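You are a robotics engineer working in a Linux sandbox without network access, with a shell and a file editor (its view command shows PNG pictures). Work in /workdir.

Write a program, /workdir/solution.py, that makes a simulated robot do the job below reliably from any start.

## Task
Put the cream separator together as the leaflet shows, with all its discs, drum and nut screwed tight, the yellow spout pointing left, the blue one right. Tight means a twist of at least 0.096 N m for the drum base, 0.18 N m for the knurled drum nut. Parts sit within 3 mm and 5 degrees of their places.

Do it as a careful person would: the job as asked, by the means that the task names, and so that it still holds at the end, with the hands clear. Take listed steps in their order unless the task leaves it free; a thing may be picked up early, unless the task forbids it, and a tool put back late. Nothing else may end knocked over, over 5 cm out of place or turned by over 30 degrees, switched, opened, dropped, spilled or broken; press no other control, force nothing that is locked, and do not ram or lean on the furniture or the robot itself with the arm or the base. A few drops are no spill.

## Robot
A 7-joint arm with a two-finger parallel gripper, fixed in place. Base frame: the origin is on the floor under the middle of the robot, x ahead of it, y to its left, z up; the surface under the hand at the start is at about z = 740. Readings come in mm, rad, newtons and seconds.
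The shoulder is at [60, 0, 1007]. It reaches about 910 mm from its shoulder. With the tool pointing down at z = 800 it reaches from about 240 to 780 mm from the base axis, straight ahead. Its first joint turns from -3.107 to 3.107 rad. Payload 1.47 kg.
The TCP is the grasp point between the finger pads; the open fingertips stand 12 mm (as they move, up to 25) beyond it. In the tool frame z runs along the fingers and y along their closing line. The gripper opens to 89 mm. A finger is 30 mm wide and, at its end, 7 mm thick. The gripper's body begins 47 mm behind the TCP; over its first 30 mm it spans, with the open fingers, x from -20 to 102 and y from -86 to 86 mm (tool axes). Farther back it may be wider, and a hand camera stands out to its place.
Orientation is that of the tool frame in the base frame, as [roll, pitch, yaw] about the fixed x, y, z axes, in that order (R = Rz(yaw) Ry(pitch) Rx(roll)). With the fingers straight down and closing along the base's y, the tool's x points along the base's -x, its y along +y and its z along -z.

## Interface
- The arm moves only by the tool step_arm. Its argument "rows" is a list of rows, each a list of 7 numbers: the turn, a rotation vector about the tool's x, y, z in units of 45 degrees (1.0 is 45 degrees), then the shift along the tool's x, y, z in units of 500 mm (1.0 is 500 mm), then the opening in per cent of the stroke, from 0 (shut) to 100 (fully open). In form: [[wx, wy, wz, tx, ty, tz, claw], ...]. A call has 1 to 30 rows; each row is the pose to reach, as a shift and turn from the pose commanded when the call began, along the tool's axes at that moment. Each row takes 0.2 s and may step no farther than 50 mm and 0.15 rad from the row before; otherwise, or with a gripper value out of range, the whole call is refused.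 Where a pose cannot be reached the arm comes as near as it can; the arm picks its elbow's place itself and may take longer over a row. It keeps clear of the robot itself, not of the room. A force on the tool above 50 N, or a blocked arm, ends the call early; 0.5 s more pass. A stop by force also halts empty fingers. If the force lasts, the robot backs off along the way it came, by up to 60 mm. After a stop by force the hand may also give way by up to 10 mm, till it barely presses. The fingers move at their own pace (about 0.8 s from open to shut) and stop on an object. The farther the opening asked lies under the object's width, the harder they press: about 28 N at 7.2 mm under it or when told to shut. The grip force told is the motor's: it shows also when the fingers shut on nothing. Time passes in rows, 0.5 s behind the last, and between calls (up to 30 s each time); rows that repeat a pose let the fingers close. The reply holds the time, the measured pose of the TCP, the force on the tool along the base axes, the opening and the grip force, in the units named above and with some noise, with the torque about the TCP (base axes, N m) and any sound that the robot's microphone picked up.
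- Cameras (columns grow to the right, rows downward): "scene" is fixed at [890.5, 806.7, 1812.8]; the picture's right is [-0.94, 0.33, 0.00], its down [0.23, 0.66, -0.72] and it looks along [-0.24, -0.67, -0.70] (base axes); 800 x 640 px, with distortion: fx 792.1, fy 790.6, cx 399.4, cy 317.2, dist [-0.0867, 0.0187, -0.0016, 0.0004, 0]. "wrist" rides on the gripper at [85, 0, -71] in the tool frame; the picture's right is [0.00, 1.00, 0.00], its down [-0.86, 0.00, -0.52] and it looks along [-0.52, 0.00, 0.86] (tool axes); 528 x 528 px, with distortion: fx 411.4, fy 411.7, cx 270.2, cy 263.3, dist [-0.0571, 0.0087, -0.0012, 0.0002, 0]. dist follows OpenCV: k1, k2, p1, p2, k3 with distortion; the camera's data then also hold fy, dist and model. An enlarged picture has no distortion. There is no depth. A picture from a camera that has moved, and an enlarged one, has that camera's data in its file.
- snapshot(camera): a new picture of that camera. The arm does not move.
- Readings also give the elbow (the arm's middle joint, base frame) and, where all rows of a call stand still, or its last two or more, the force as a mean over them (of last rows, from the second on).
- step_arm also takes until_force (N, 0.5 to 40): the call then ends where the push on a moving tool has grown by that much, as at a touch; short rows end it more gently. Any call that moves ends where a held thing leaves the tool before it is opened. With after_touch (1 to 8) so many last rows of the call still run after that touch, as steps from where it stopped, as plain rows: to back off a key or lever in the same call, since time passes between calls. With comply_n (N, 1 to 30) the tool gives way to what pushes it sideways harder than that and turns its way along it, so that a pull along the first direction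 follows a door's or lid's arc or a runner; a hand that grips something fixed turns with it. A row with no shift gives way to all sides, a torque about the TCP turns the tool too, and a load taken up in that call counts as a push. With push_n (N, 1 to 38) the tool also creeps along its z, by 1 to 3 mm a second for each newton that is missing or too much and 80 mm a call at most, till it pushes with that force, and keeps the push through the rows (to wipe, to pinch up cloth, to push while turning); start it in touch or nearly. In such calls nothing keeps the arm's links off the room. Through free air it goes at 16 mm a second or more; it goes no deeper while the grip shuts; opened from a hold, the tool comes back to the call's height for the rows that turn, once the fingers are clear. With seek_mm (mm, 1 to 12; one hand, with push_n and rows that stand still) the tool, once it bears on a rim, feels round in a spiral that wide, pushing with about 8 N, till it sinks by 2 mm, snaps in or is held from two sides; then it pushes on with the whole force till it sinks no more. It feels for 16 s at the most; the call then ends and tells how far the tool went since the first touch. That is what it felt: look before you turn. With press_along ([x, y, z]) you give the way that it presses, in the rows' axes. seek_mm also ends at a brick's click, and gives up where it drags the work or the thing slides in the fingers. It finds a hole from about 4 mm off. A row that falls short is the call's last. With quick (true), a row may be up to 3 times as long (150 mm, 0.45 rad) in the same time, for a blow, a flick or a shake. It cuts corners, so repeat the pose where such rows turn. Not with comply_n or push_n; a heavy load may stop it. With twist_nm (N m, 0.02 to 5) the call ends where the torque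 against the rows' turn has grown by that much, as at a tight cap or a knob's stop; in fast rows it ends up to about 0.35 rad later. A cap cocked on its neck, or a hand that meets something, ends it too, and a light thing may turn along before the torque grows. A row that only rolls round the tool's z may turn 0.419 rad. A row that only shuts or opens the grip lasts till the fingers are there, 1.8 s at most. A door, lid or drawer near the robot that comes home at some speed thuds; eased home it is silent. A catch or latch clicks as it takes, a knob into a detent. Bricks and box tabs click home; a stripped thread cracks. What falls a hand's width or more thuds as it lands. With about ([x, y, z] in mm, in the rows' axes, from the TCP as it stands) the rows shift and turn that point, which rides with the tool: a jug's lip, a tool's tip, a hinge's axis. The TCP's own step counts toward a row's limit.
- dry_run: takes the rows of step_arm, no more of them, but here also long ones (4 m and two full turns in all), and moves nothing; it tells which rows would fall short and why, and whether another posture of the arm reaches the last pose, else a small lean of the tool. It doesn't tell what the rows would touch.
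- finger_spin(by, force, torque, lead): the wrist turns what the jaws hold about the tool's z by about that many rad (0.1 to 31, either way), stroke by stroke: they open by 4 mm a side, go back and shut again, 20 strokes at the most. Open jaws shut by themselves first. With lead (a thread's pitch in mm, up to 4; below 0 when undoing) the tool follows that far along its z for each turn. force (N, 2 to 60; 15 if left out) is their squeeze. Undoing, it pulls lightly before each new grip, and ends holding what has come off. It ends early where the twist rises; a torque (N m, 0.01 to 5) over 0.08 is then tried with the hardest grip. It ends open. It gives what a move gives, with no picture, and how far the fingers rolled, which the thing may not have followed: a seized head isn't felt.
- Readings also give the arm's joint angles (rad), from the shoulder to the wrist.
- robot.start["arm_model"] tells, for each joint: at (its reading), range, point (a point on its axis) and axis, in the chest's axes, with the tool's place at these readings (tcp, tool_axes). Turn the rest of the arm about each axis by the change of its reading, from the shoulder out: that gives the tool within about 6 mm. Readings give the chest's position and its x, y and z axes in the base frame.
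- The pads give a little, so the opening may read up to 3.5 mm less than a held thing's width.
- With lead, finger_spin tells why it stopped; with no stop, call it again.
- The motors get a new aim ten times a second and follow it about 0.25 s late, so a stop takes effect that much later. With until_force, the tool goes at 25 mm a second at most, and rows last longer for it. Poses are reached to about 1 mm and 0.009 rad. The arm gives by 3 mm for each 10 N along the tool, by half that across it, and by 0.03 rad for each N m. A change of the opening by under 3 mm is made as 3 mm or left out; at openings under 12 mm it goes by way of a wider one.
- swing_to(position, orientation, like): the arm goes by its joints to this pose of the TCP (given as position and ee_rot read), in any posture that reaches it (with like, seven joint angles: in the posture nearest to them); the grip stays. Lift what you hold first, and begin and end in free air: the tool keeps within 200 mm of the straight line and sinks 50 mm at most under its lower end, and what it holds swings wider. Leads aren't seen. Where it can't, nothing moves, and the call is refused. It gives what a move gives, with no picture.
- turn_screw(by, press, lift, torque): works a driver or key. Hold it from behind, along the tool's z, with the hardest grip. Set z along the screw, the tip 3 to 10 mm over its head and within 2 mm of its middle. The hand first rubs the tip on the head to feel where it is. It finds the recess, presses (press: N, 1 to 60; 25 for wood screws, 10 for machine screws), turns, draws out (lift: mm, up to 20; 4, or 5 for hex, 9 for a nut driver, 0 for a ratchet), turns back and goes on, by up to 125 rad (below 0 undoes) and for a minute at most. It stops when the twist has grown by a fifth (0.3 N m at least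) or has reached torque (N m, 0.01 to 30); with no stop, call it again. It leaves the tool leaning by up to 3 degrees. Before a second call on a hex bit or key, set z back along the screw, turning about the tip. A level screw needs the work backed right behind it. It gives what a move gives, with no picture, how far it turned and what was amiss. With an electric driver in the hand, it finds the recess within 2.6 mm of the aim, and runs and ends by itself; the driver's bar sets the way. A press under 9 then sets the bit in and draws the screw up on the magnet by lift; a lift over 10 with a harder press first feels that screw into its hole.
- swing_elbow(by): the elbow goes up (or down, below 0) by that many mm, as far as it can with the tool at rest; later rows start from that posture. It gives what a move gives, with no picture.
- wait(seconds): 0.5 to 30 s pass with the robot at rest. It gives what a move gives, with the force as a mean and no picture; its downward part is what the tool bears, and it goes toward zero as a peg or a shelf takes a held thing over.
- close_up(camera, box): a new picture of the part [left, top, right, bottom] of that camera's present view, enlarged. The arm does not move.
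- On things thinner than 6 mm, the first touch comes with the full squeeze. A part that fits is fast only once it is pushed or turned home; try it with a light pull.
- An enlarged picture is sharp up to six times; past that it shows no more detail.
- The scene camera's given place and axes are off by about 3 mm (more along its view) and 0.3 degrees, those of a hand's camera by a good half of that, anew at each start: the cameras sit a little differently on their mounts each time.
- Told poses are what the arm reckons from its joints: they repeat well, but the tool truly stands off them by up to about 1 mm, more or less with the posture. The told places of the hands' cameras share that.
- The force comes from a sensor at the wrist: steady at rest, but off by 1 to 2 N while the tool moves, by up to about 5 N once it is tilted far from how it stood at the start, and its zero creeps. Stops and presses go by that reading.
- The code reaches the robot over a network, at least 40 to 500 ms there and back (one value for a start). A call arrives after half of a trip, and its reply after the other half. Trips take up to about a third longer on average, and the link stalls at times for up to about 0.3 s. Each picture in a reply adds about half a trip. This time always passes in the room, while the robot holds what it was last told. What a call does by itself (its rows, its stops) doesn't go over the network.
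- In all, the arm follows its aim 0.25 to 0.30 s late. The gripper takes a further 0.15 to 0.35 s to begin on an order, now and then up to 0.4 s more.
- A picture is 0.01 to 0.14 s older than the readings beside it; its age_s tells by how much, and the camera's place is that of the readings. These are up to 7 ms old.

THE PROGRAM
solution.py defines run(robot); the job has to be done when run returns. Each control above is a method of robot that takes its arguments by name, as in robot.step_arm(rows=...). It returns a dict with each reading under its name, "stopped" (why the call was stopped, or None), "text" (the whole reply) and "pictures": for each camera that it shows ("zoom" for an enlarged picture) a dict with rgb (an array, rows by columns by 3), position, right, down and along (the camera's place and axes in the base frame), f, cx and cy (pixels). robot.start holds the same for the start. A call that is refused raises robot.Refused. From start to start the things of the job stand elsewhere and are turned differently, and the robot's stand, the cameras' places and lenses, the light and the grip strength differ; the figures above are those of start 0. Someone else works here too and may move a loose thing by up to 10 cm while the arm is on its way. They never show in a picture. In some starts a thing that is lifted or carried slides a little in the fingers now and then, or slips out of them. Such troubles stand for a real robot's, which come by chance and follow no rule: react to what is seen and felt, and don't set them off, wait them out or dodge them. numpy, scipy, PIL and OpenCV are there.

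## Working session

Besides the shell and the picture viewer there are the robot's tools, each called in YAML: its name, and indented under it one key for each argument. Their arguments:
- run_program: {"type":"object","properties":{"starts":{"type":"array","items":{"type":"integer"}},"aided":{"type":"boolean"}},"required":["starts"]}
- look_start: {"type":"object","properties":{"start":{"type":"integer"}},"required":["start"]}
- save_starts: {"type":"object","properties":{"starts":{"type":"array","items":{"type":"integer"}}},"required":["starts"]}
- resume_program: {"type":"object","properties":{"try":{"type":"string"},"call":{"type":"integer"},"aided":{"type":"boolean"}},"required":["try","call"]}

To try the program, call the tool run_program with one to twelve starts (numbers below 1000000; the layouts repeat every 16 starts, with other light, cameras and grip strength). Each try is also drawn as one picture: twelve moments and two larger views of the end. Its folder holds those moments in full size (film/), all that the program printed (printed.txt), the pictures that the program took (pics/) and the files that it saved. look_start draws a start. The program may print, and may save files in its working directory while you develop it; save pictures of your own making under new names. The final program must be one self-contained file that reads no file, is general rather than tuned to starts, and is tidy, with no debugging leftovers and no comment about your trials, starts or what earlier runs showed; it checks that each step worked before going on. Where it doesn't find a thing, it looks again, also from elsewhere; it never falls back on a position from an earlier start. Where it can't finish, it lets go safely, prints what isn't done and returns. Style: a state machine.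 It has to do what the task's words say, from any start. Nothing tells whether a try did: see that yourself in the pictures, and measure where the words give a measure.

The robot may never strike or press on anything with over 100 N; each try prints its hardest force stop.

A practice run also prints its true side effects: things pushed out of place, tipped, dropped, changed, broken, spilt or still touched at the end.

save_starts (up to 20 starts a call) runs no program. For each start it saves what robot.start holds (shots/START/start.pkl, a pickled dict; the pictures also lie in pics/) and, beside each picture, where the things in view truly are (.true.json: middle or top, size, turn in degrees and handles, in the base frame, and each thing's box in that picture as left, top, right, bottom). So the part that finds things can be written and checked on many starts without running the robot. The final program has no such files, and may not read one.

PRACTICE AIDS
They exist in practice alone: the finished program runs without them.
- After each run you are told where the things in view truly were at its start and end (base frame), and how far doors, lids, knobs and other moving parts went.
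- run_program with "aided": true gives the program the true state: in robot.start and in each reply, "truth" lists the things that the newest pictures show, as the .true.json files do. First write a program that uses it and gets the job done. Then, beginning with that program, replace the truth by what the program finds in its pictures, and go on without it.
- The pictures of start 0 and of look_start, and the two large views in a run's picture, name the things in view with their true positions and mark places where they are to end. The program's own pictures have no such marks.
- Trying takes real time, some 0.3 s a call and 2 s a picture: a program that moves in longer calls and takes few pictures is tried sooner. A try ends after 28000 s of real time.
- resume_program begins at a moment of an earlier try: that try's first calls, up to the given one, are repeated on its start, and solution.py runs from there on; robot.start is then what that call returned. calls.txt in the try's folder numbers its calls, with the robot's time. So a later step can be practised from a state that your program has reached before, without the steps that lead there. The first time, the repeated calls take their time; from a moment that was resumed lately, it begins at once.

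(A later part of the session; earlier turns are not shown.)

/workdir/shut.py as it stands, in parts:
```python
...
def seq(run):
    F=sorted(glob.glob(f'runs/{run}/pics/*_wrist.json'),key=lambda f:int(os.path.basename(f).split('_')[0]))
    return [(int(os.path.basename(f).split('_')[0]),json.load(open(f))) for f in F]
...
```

View /workdir/v/b.png

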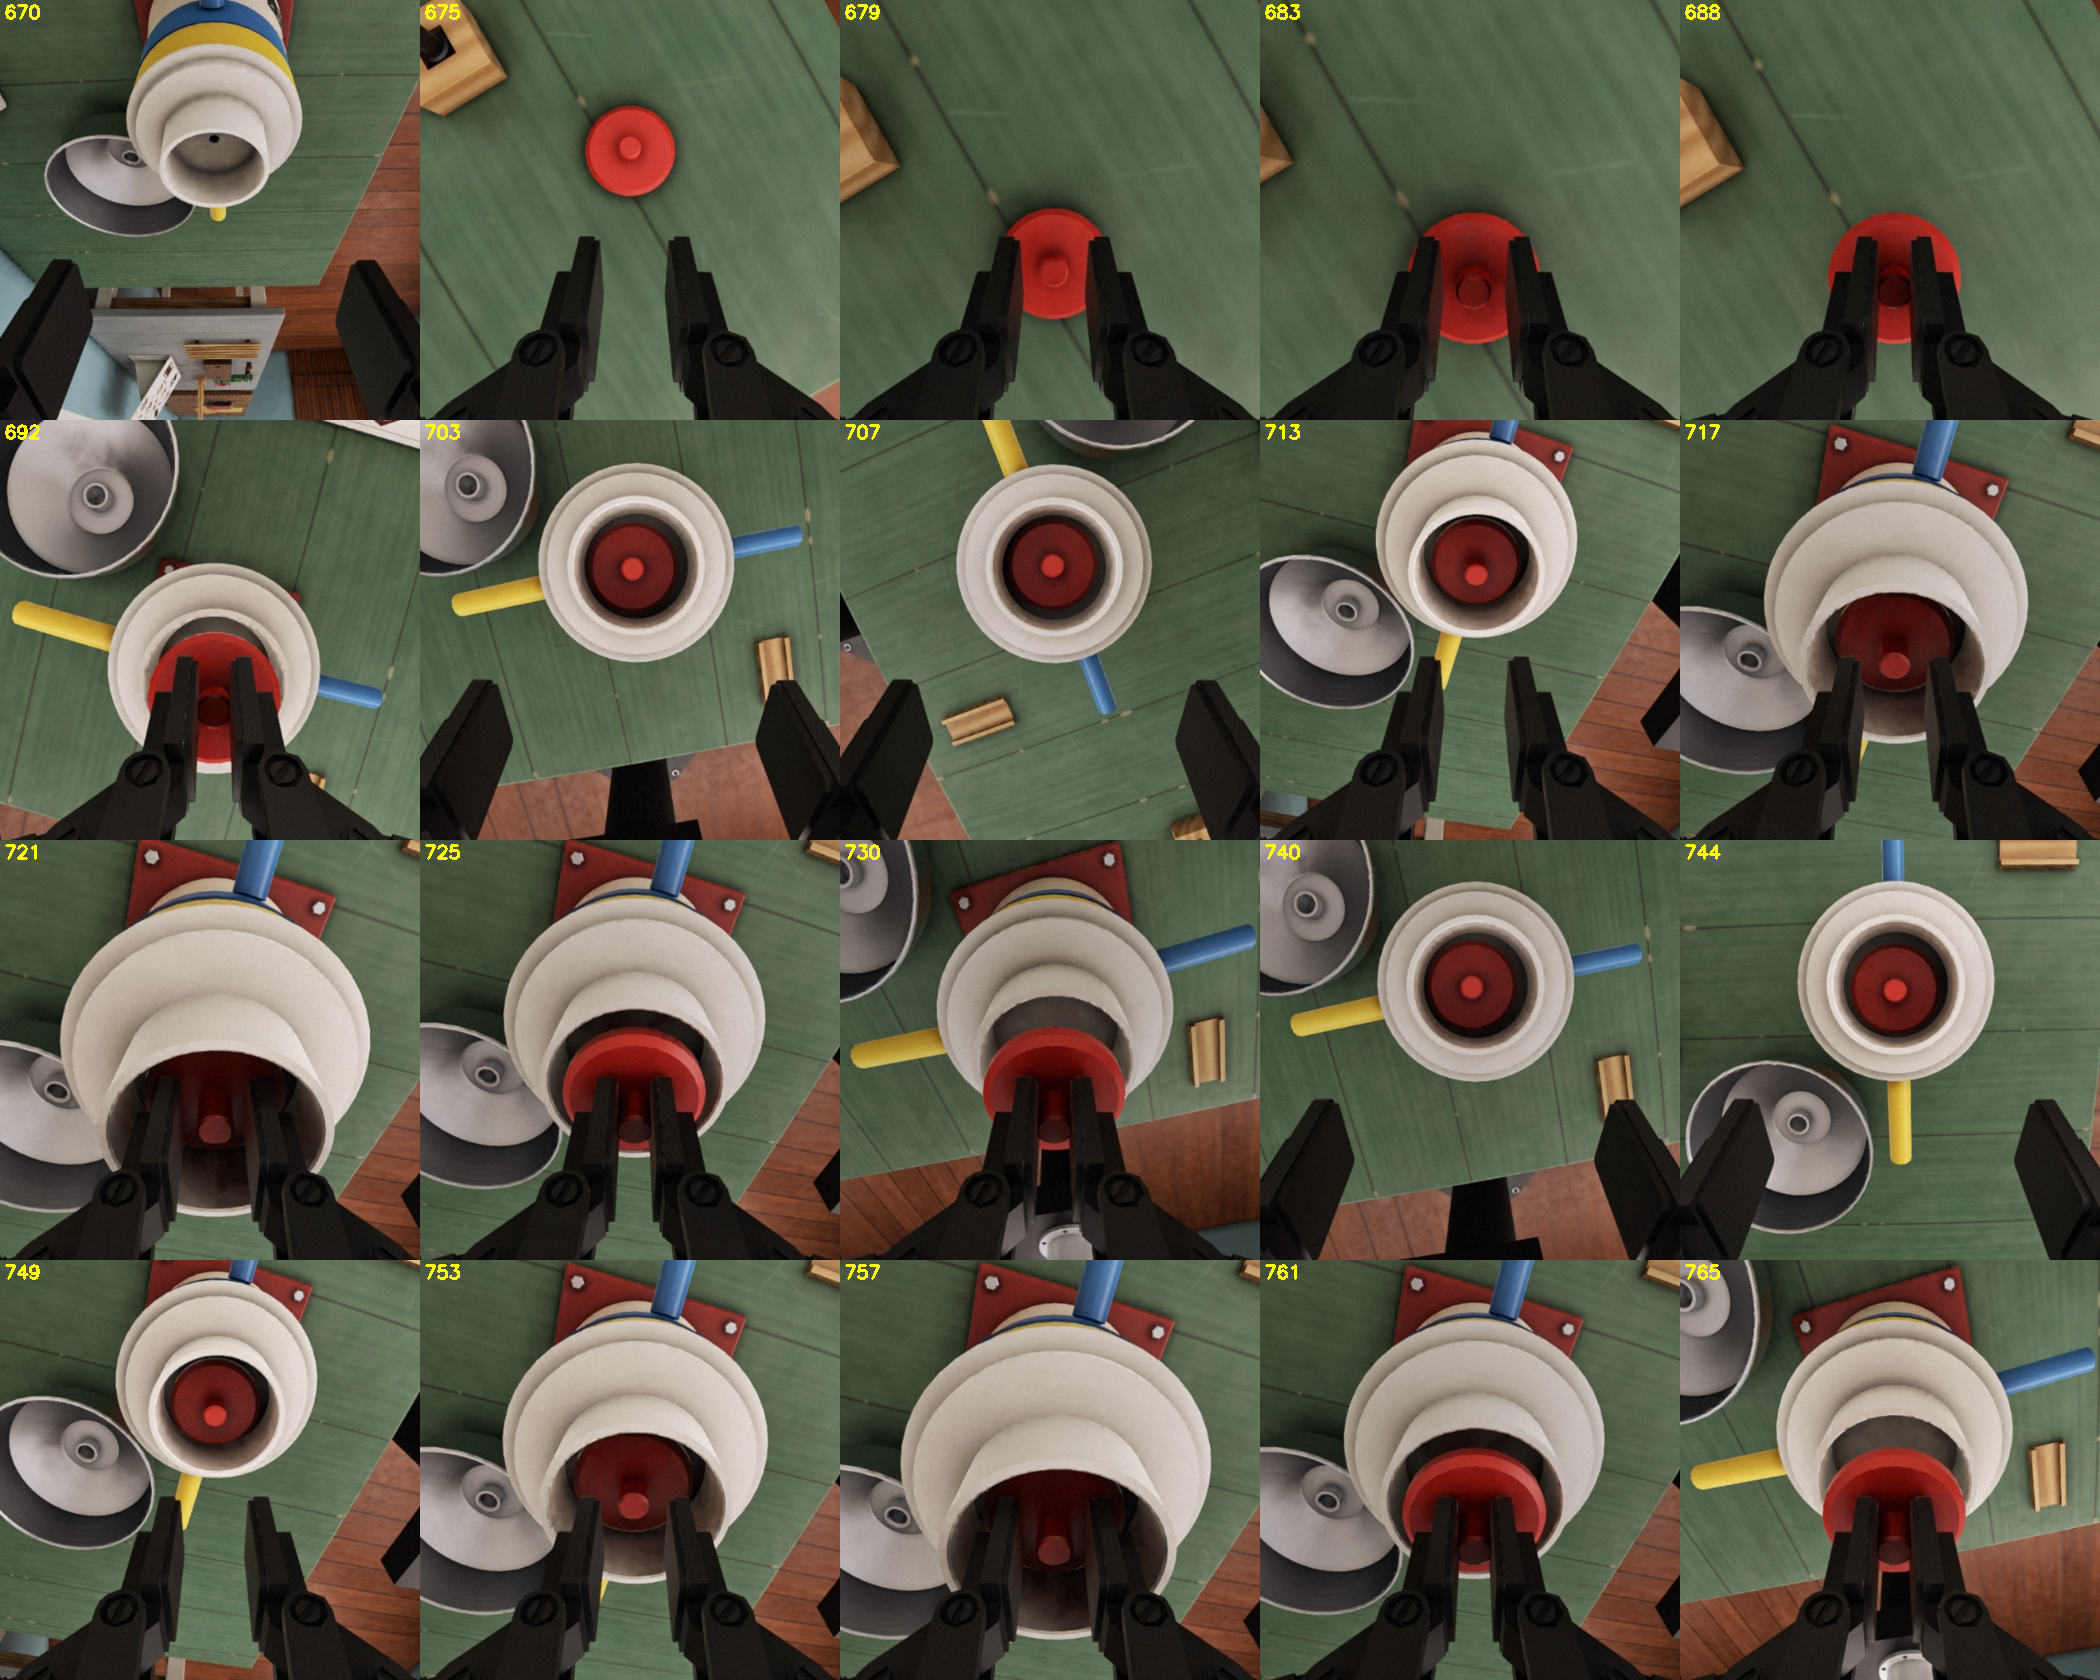

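View /workdir/v/a.png

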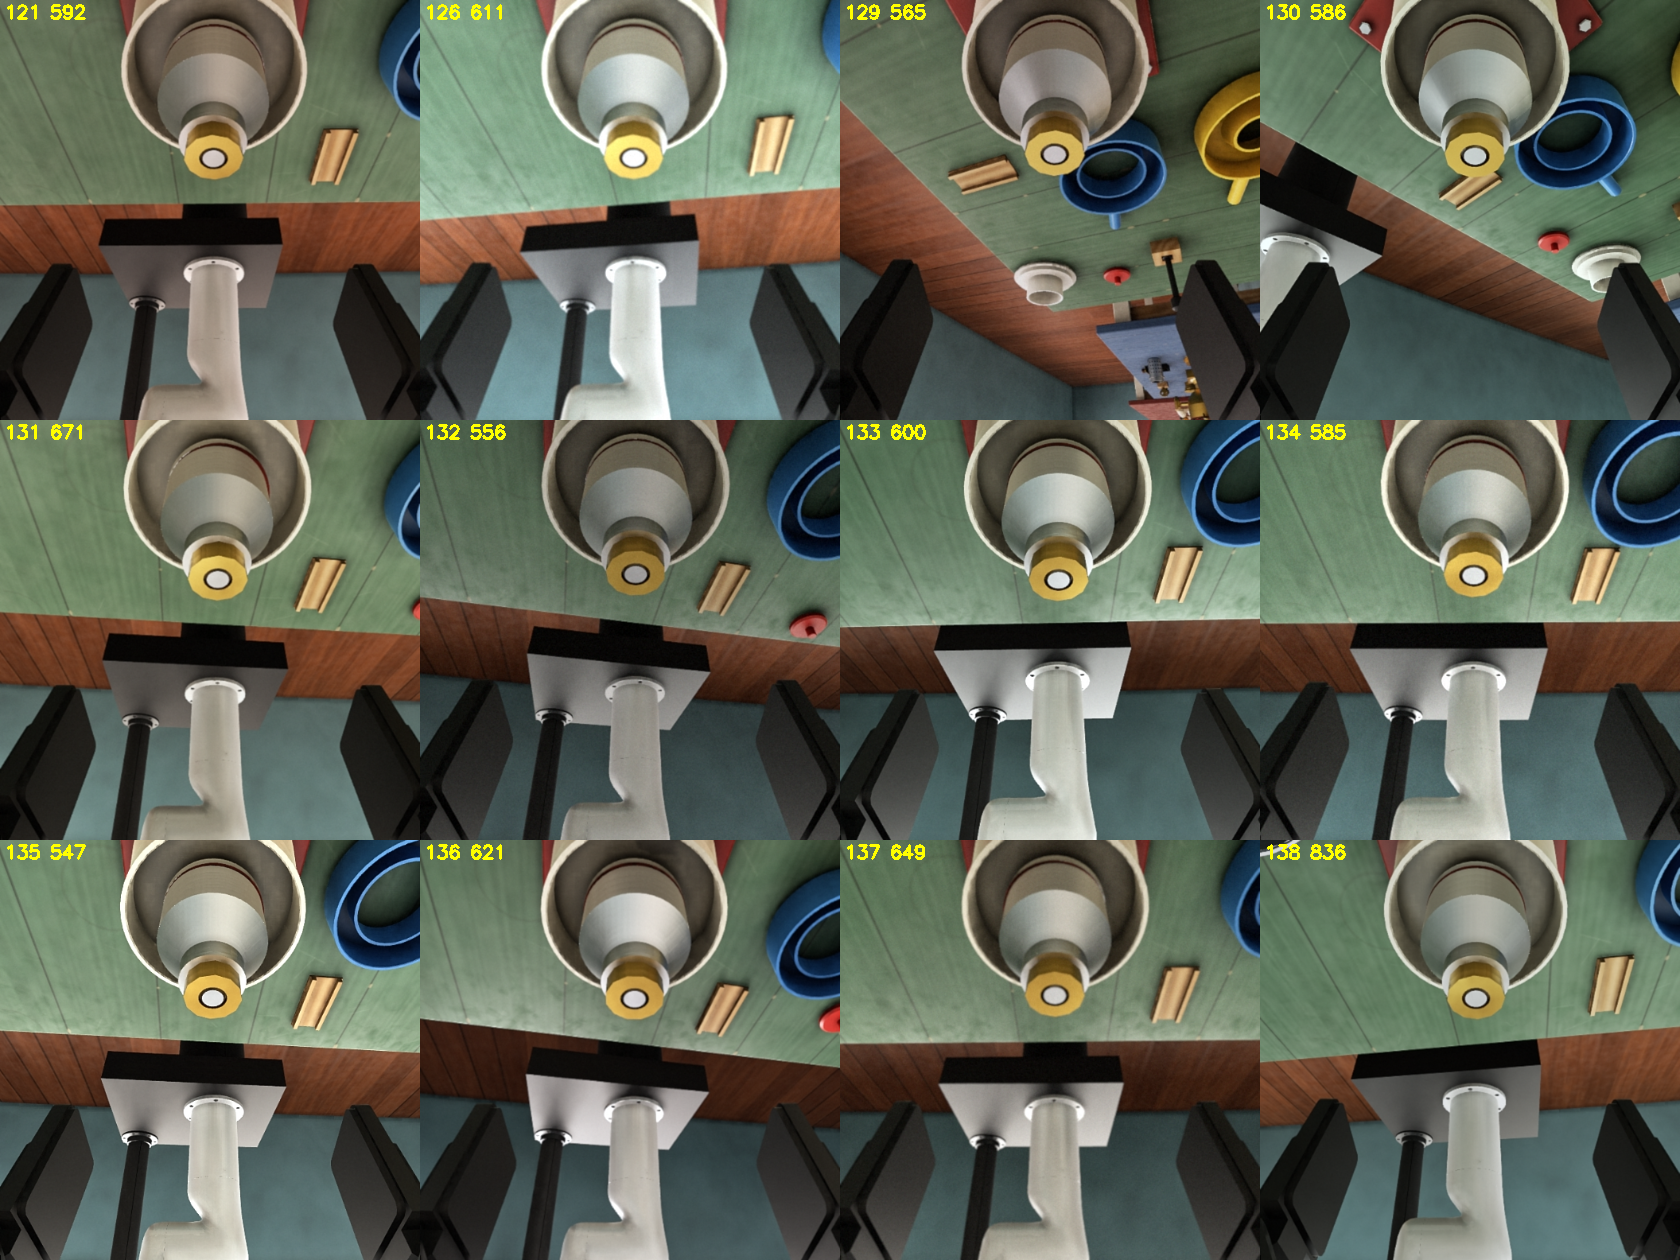

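```bash
cd /workdir && python3 - <<'E'
import cv2,numpy as np,glob,os,re
from shut import seq
ims=[]
for r,n in (('121',592),('131',671),('135',547),('137',649),('132',556),('138',836)):
    im=cv2.imread(f'runs/045_start{r}/pics/{n:03d}_wrist.png')[0:150,170:370]; im=cv2.resize(im,None,fx=3.2,fy=3.2,interpolation=cv2.INTER_CUBIC); cv2.putText(im,r+' '+str(n),(4,18),0,.6,(0,255,255),2); ims.append(im)
cv2.imwrite('v/a.png',np.vstack([np.hstack(ims[i:i+3]) for i in range(0,6,3)]))
print([n for n,_ in seq('045_start131')])
E
grep -n "^RING\|^BASE\|^COVER\|^CONE" -A4 src/a_geom.py | head -50; grep -n "Step(" src/d_job.py
```

```text
[0, 6, 11, 16, 21, 26, 31, 38, 43, 48, 53, 58, 63, 68, 82, 86, 91, 96, 101, 109, 114, 120, 125, 130, 134, 139, 147, 151, 157, 161, 165, 170, 174, 192, 197, 202, 206, 210, 215, 226, 236, 245, 250, 255, 259, 263, 267, 279, 285, 289, 293, 297, 301, 312, 317, 321, 328, 332, 337, 341, 346, 350, 354, 366, 371, 375, 379, 383, 387, 398, 403, 407, 413, 417, 421, 431, 438, 442, 447, 451, 455, 469, 474, 478, 483, 487, 492, 502, 507, 511, 515, 520, 526, 530, 535, 539, 543, 547, 552, 563, 568, 572, 577, 581, 586, 597, 602, 606, 610, 614, 618, 630, 635, 639, 643, 647, 651, 671, 676, 680, 686, 690, 694, 707, 712, 716, 720, 724, 730, 743, 748, 752, 756, 760, 764, 778, 783, 787, 792, 796, 800, 812, 817, 822, 826, 830, 834, 847, 852, 856, 860, 864, 868, 881]
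324:BASE = Shape(
325-    "drum base",
326-    [Solid([(0, 0), (37.9, 0, 1), (37.9, 7.7, 1), (32.4, 7.7), (32.4, 13.3, 1), (30.7, 14.5, 1),
327-            (8, 14.5), (7.9, 87.6, 1), (7.8, 98.6), (6.3, 100.4, 1), (0, 100.4)], "steel")],
328-    [(10, 30, 14.7, "bright"), (0, 6, 100, "bright"), (42, 48, 0, "table")],
--
330:RING = Shape(
331-    "rubber ring",
332-    [Solid([(32.7, 0, 1), (37.6, 0, 1), (37.6, 4, 1), (32.6, 4, 1)], "red")],
333-    [(33.5, 37.5, 9, "red"), (42, 47, 9, "table")],
334-    stand=(6, 6, 0.15))
335:CONE = Shape(
336-    "disc cone",
337-    [Solid([(8.3, 0), (30.7, 0, 1), (14.4, 23.4), (11.1, 23.4), (11.1, 64), (9.9, 65.3, 1),
338-            (8.3, 65.3)], "dark")],
339-    [(0, 29, 4, "dark"), (0, 9, 60, "dark"), (35, 41, 0, "table")],
--
343:COVER = Shape(
344-    "drum cover",
345-    [Solid([(34.5, 0), (37.3, 0, 1), (37.3, 38.6, 1), (20.4, 62.2), (20.4, 76, 1),
346-            (8.3, 76, 1), (8.3, 73), (17, 73), (17, 61), (34.5, 37)], "steel")],
347-    [(0, 6, 76, "dark"), (10, 19, 76, "bright"), (22, 36, 50, "steel")],
101:    Step(BASE, Grip(72, 16.2, 36, stem=58, plate=7.2), 90, 99, push=5, torque=0.14),
102:    Step(RING, Grip(-1.5, 4.5, 14, radius=35.2, tilts=(SLANT,)), 98, 111, push=3,
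104:    Step(CONE, Grip(38, 22.2, 42, stem=45), 104.7, 187, push=10),
105:    *(Step(DISC, Grip(20.2, 13, 0, tilts=(SLANT,)), 109 + DISC_PITCH * count, 174, push=2.5,
107:    Step(BRASS, Grip(25, 28.9, 48, stem=29), 138, 144),
108:    Step(COVER, Grip(63.5, 40.6, 60, stem=69), 102, 115),
109:    Step(NUT, Grip(2.5, 32.6, 50, stem=6.3), 178.2, 193, push=5, torque=0.26),
110:    Step(BLUE, Grip(35, 5, 14, radius=64), 105.3, 108.5, push=4, yaw=-math.pi / 2),
111:    Step(YELLOW, Grip(24, 5, 16, radius=64), 146.8, 150, push=4, yaw=math.pi / 2),
112:    Step(CHAMBER, Grip(38, 74.8, STROKE), 181.3, 184.5, push=4),
113:    Step(FLOAT, Grip(14, 13.2, 24), 198.7, 203, push=3, play=2.0),
114:    Step(BOWL, Grip(70, 6, 24, radius=93.8, roll=0.15), 228.2, 231.5, push=4),
115:    Step(TAP, Grip(103.1, 22, 42, stem=106.5, shaft=10), 233.9, 252, push=8),
```

View /workdir/v/a.png

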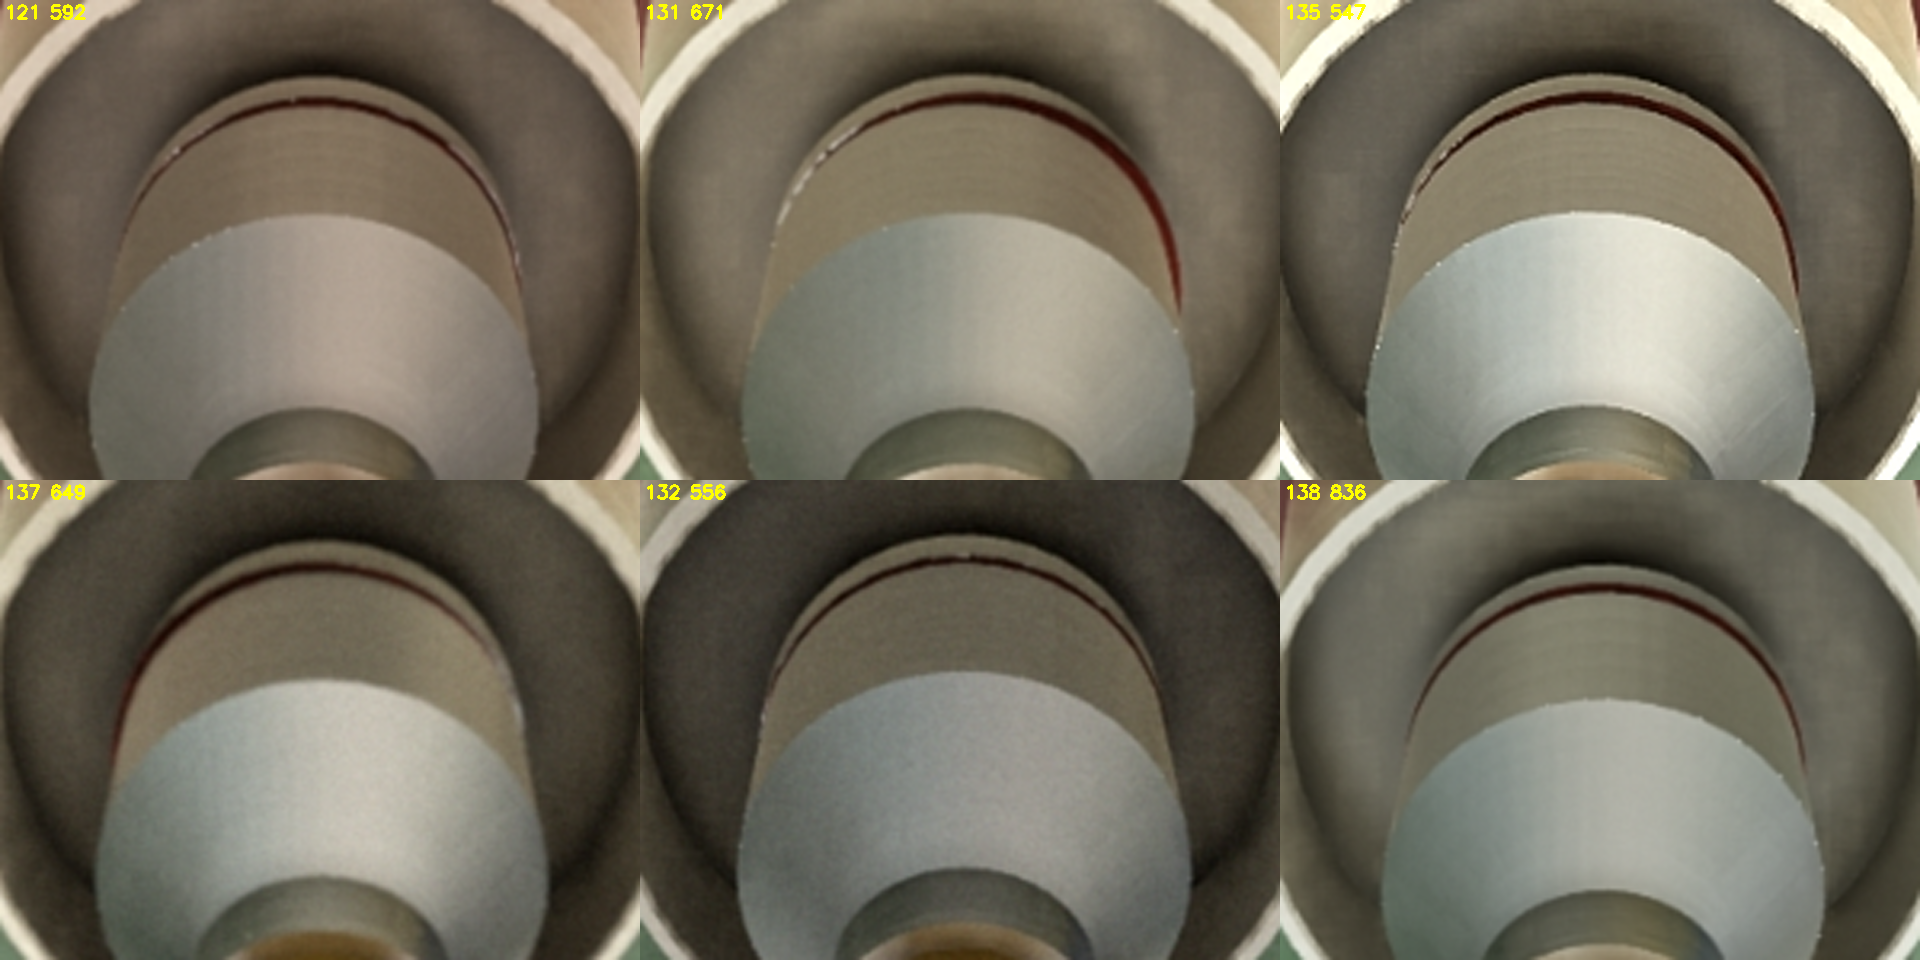

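```bash
cd /workdir && cmp solution.py runs/045_start138/solution.py && echo same; grep -nE "open\(|imread|imwrite|pickle|truth|STOP_AT|TODO|debug|trial|earlier run" solution.py; grep -nE "^(import|from) " solution.py; grep -n "print(" solution.py; sed -n 1,22p solution.py
```

```text
same
8:import copy
9:import itertools
10:import math
11:from collections import Counter
12:from functools import cached_property
14:import cv2
15:import numpy as np
16:from scipy.optimize import least_squares
17:from scipy.spatial.transform import Rotation
1384:                print(f"{self.step.shape.name}: {reason}")
1750:        print("The housing is not to be found.")
1983:        print(f"{shape.name}: it does not sit in its place")
2050:        print("Not done:", ", ".join(step.shape.name for step in self.steps))
2061:        print("The separator is put together.")
"""Puts a cream separator together.

The hand camera finds the parts and measures each one on the table, in the
fingers and on the stack by fitting its outline to the picture.  A state
machine takes the parts in the leaflet's order and checks every step.
Lengths are in mm, angles in rad, and a pose is a 4 x 4 matrix.
"""
import copy
import itertools
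import math
from collections import Counter
from functools import cached_property

import cv2
import numpy as np
from scipy.optimize import least_squares
from scipy.spatial.transform import Rotation

UP = np.array([0.0, 0.0, 1.0])
TABLE = 740.0
```

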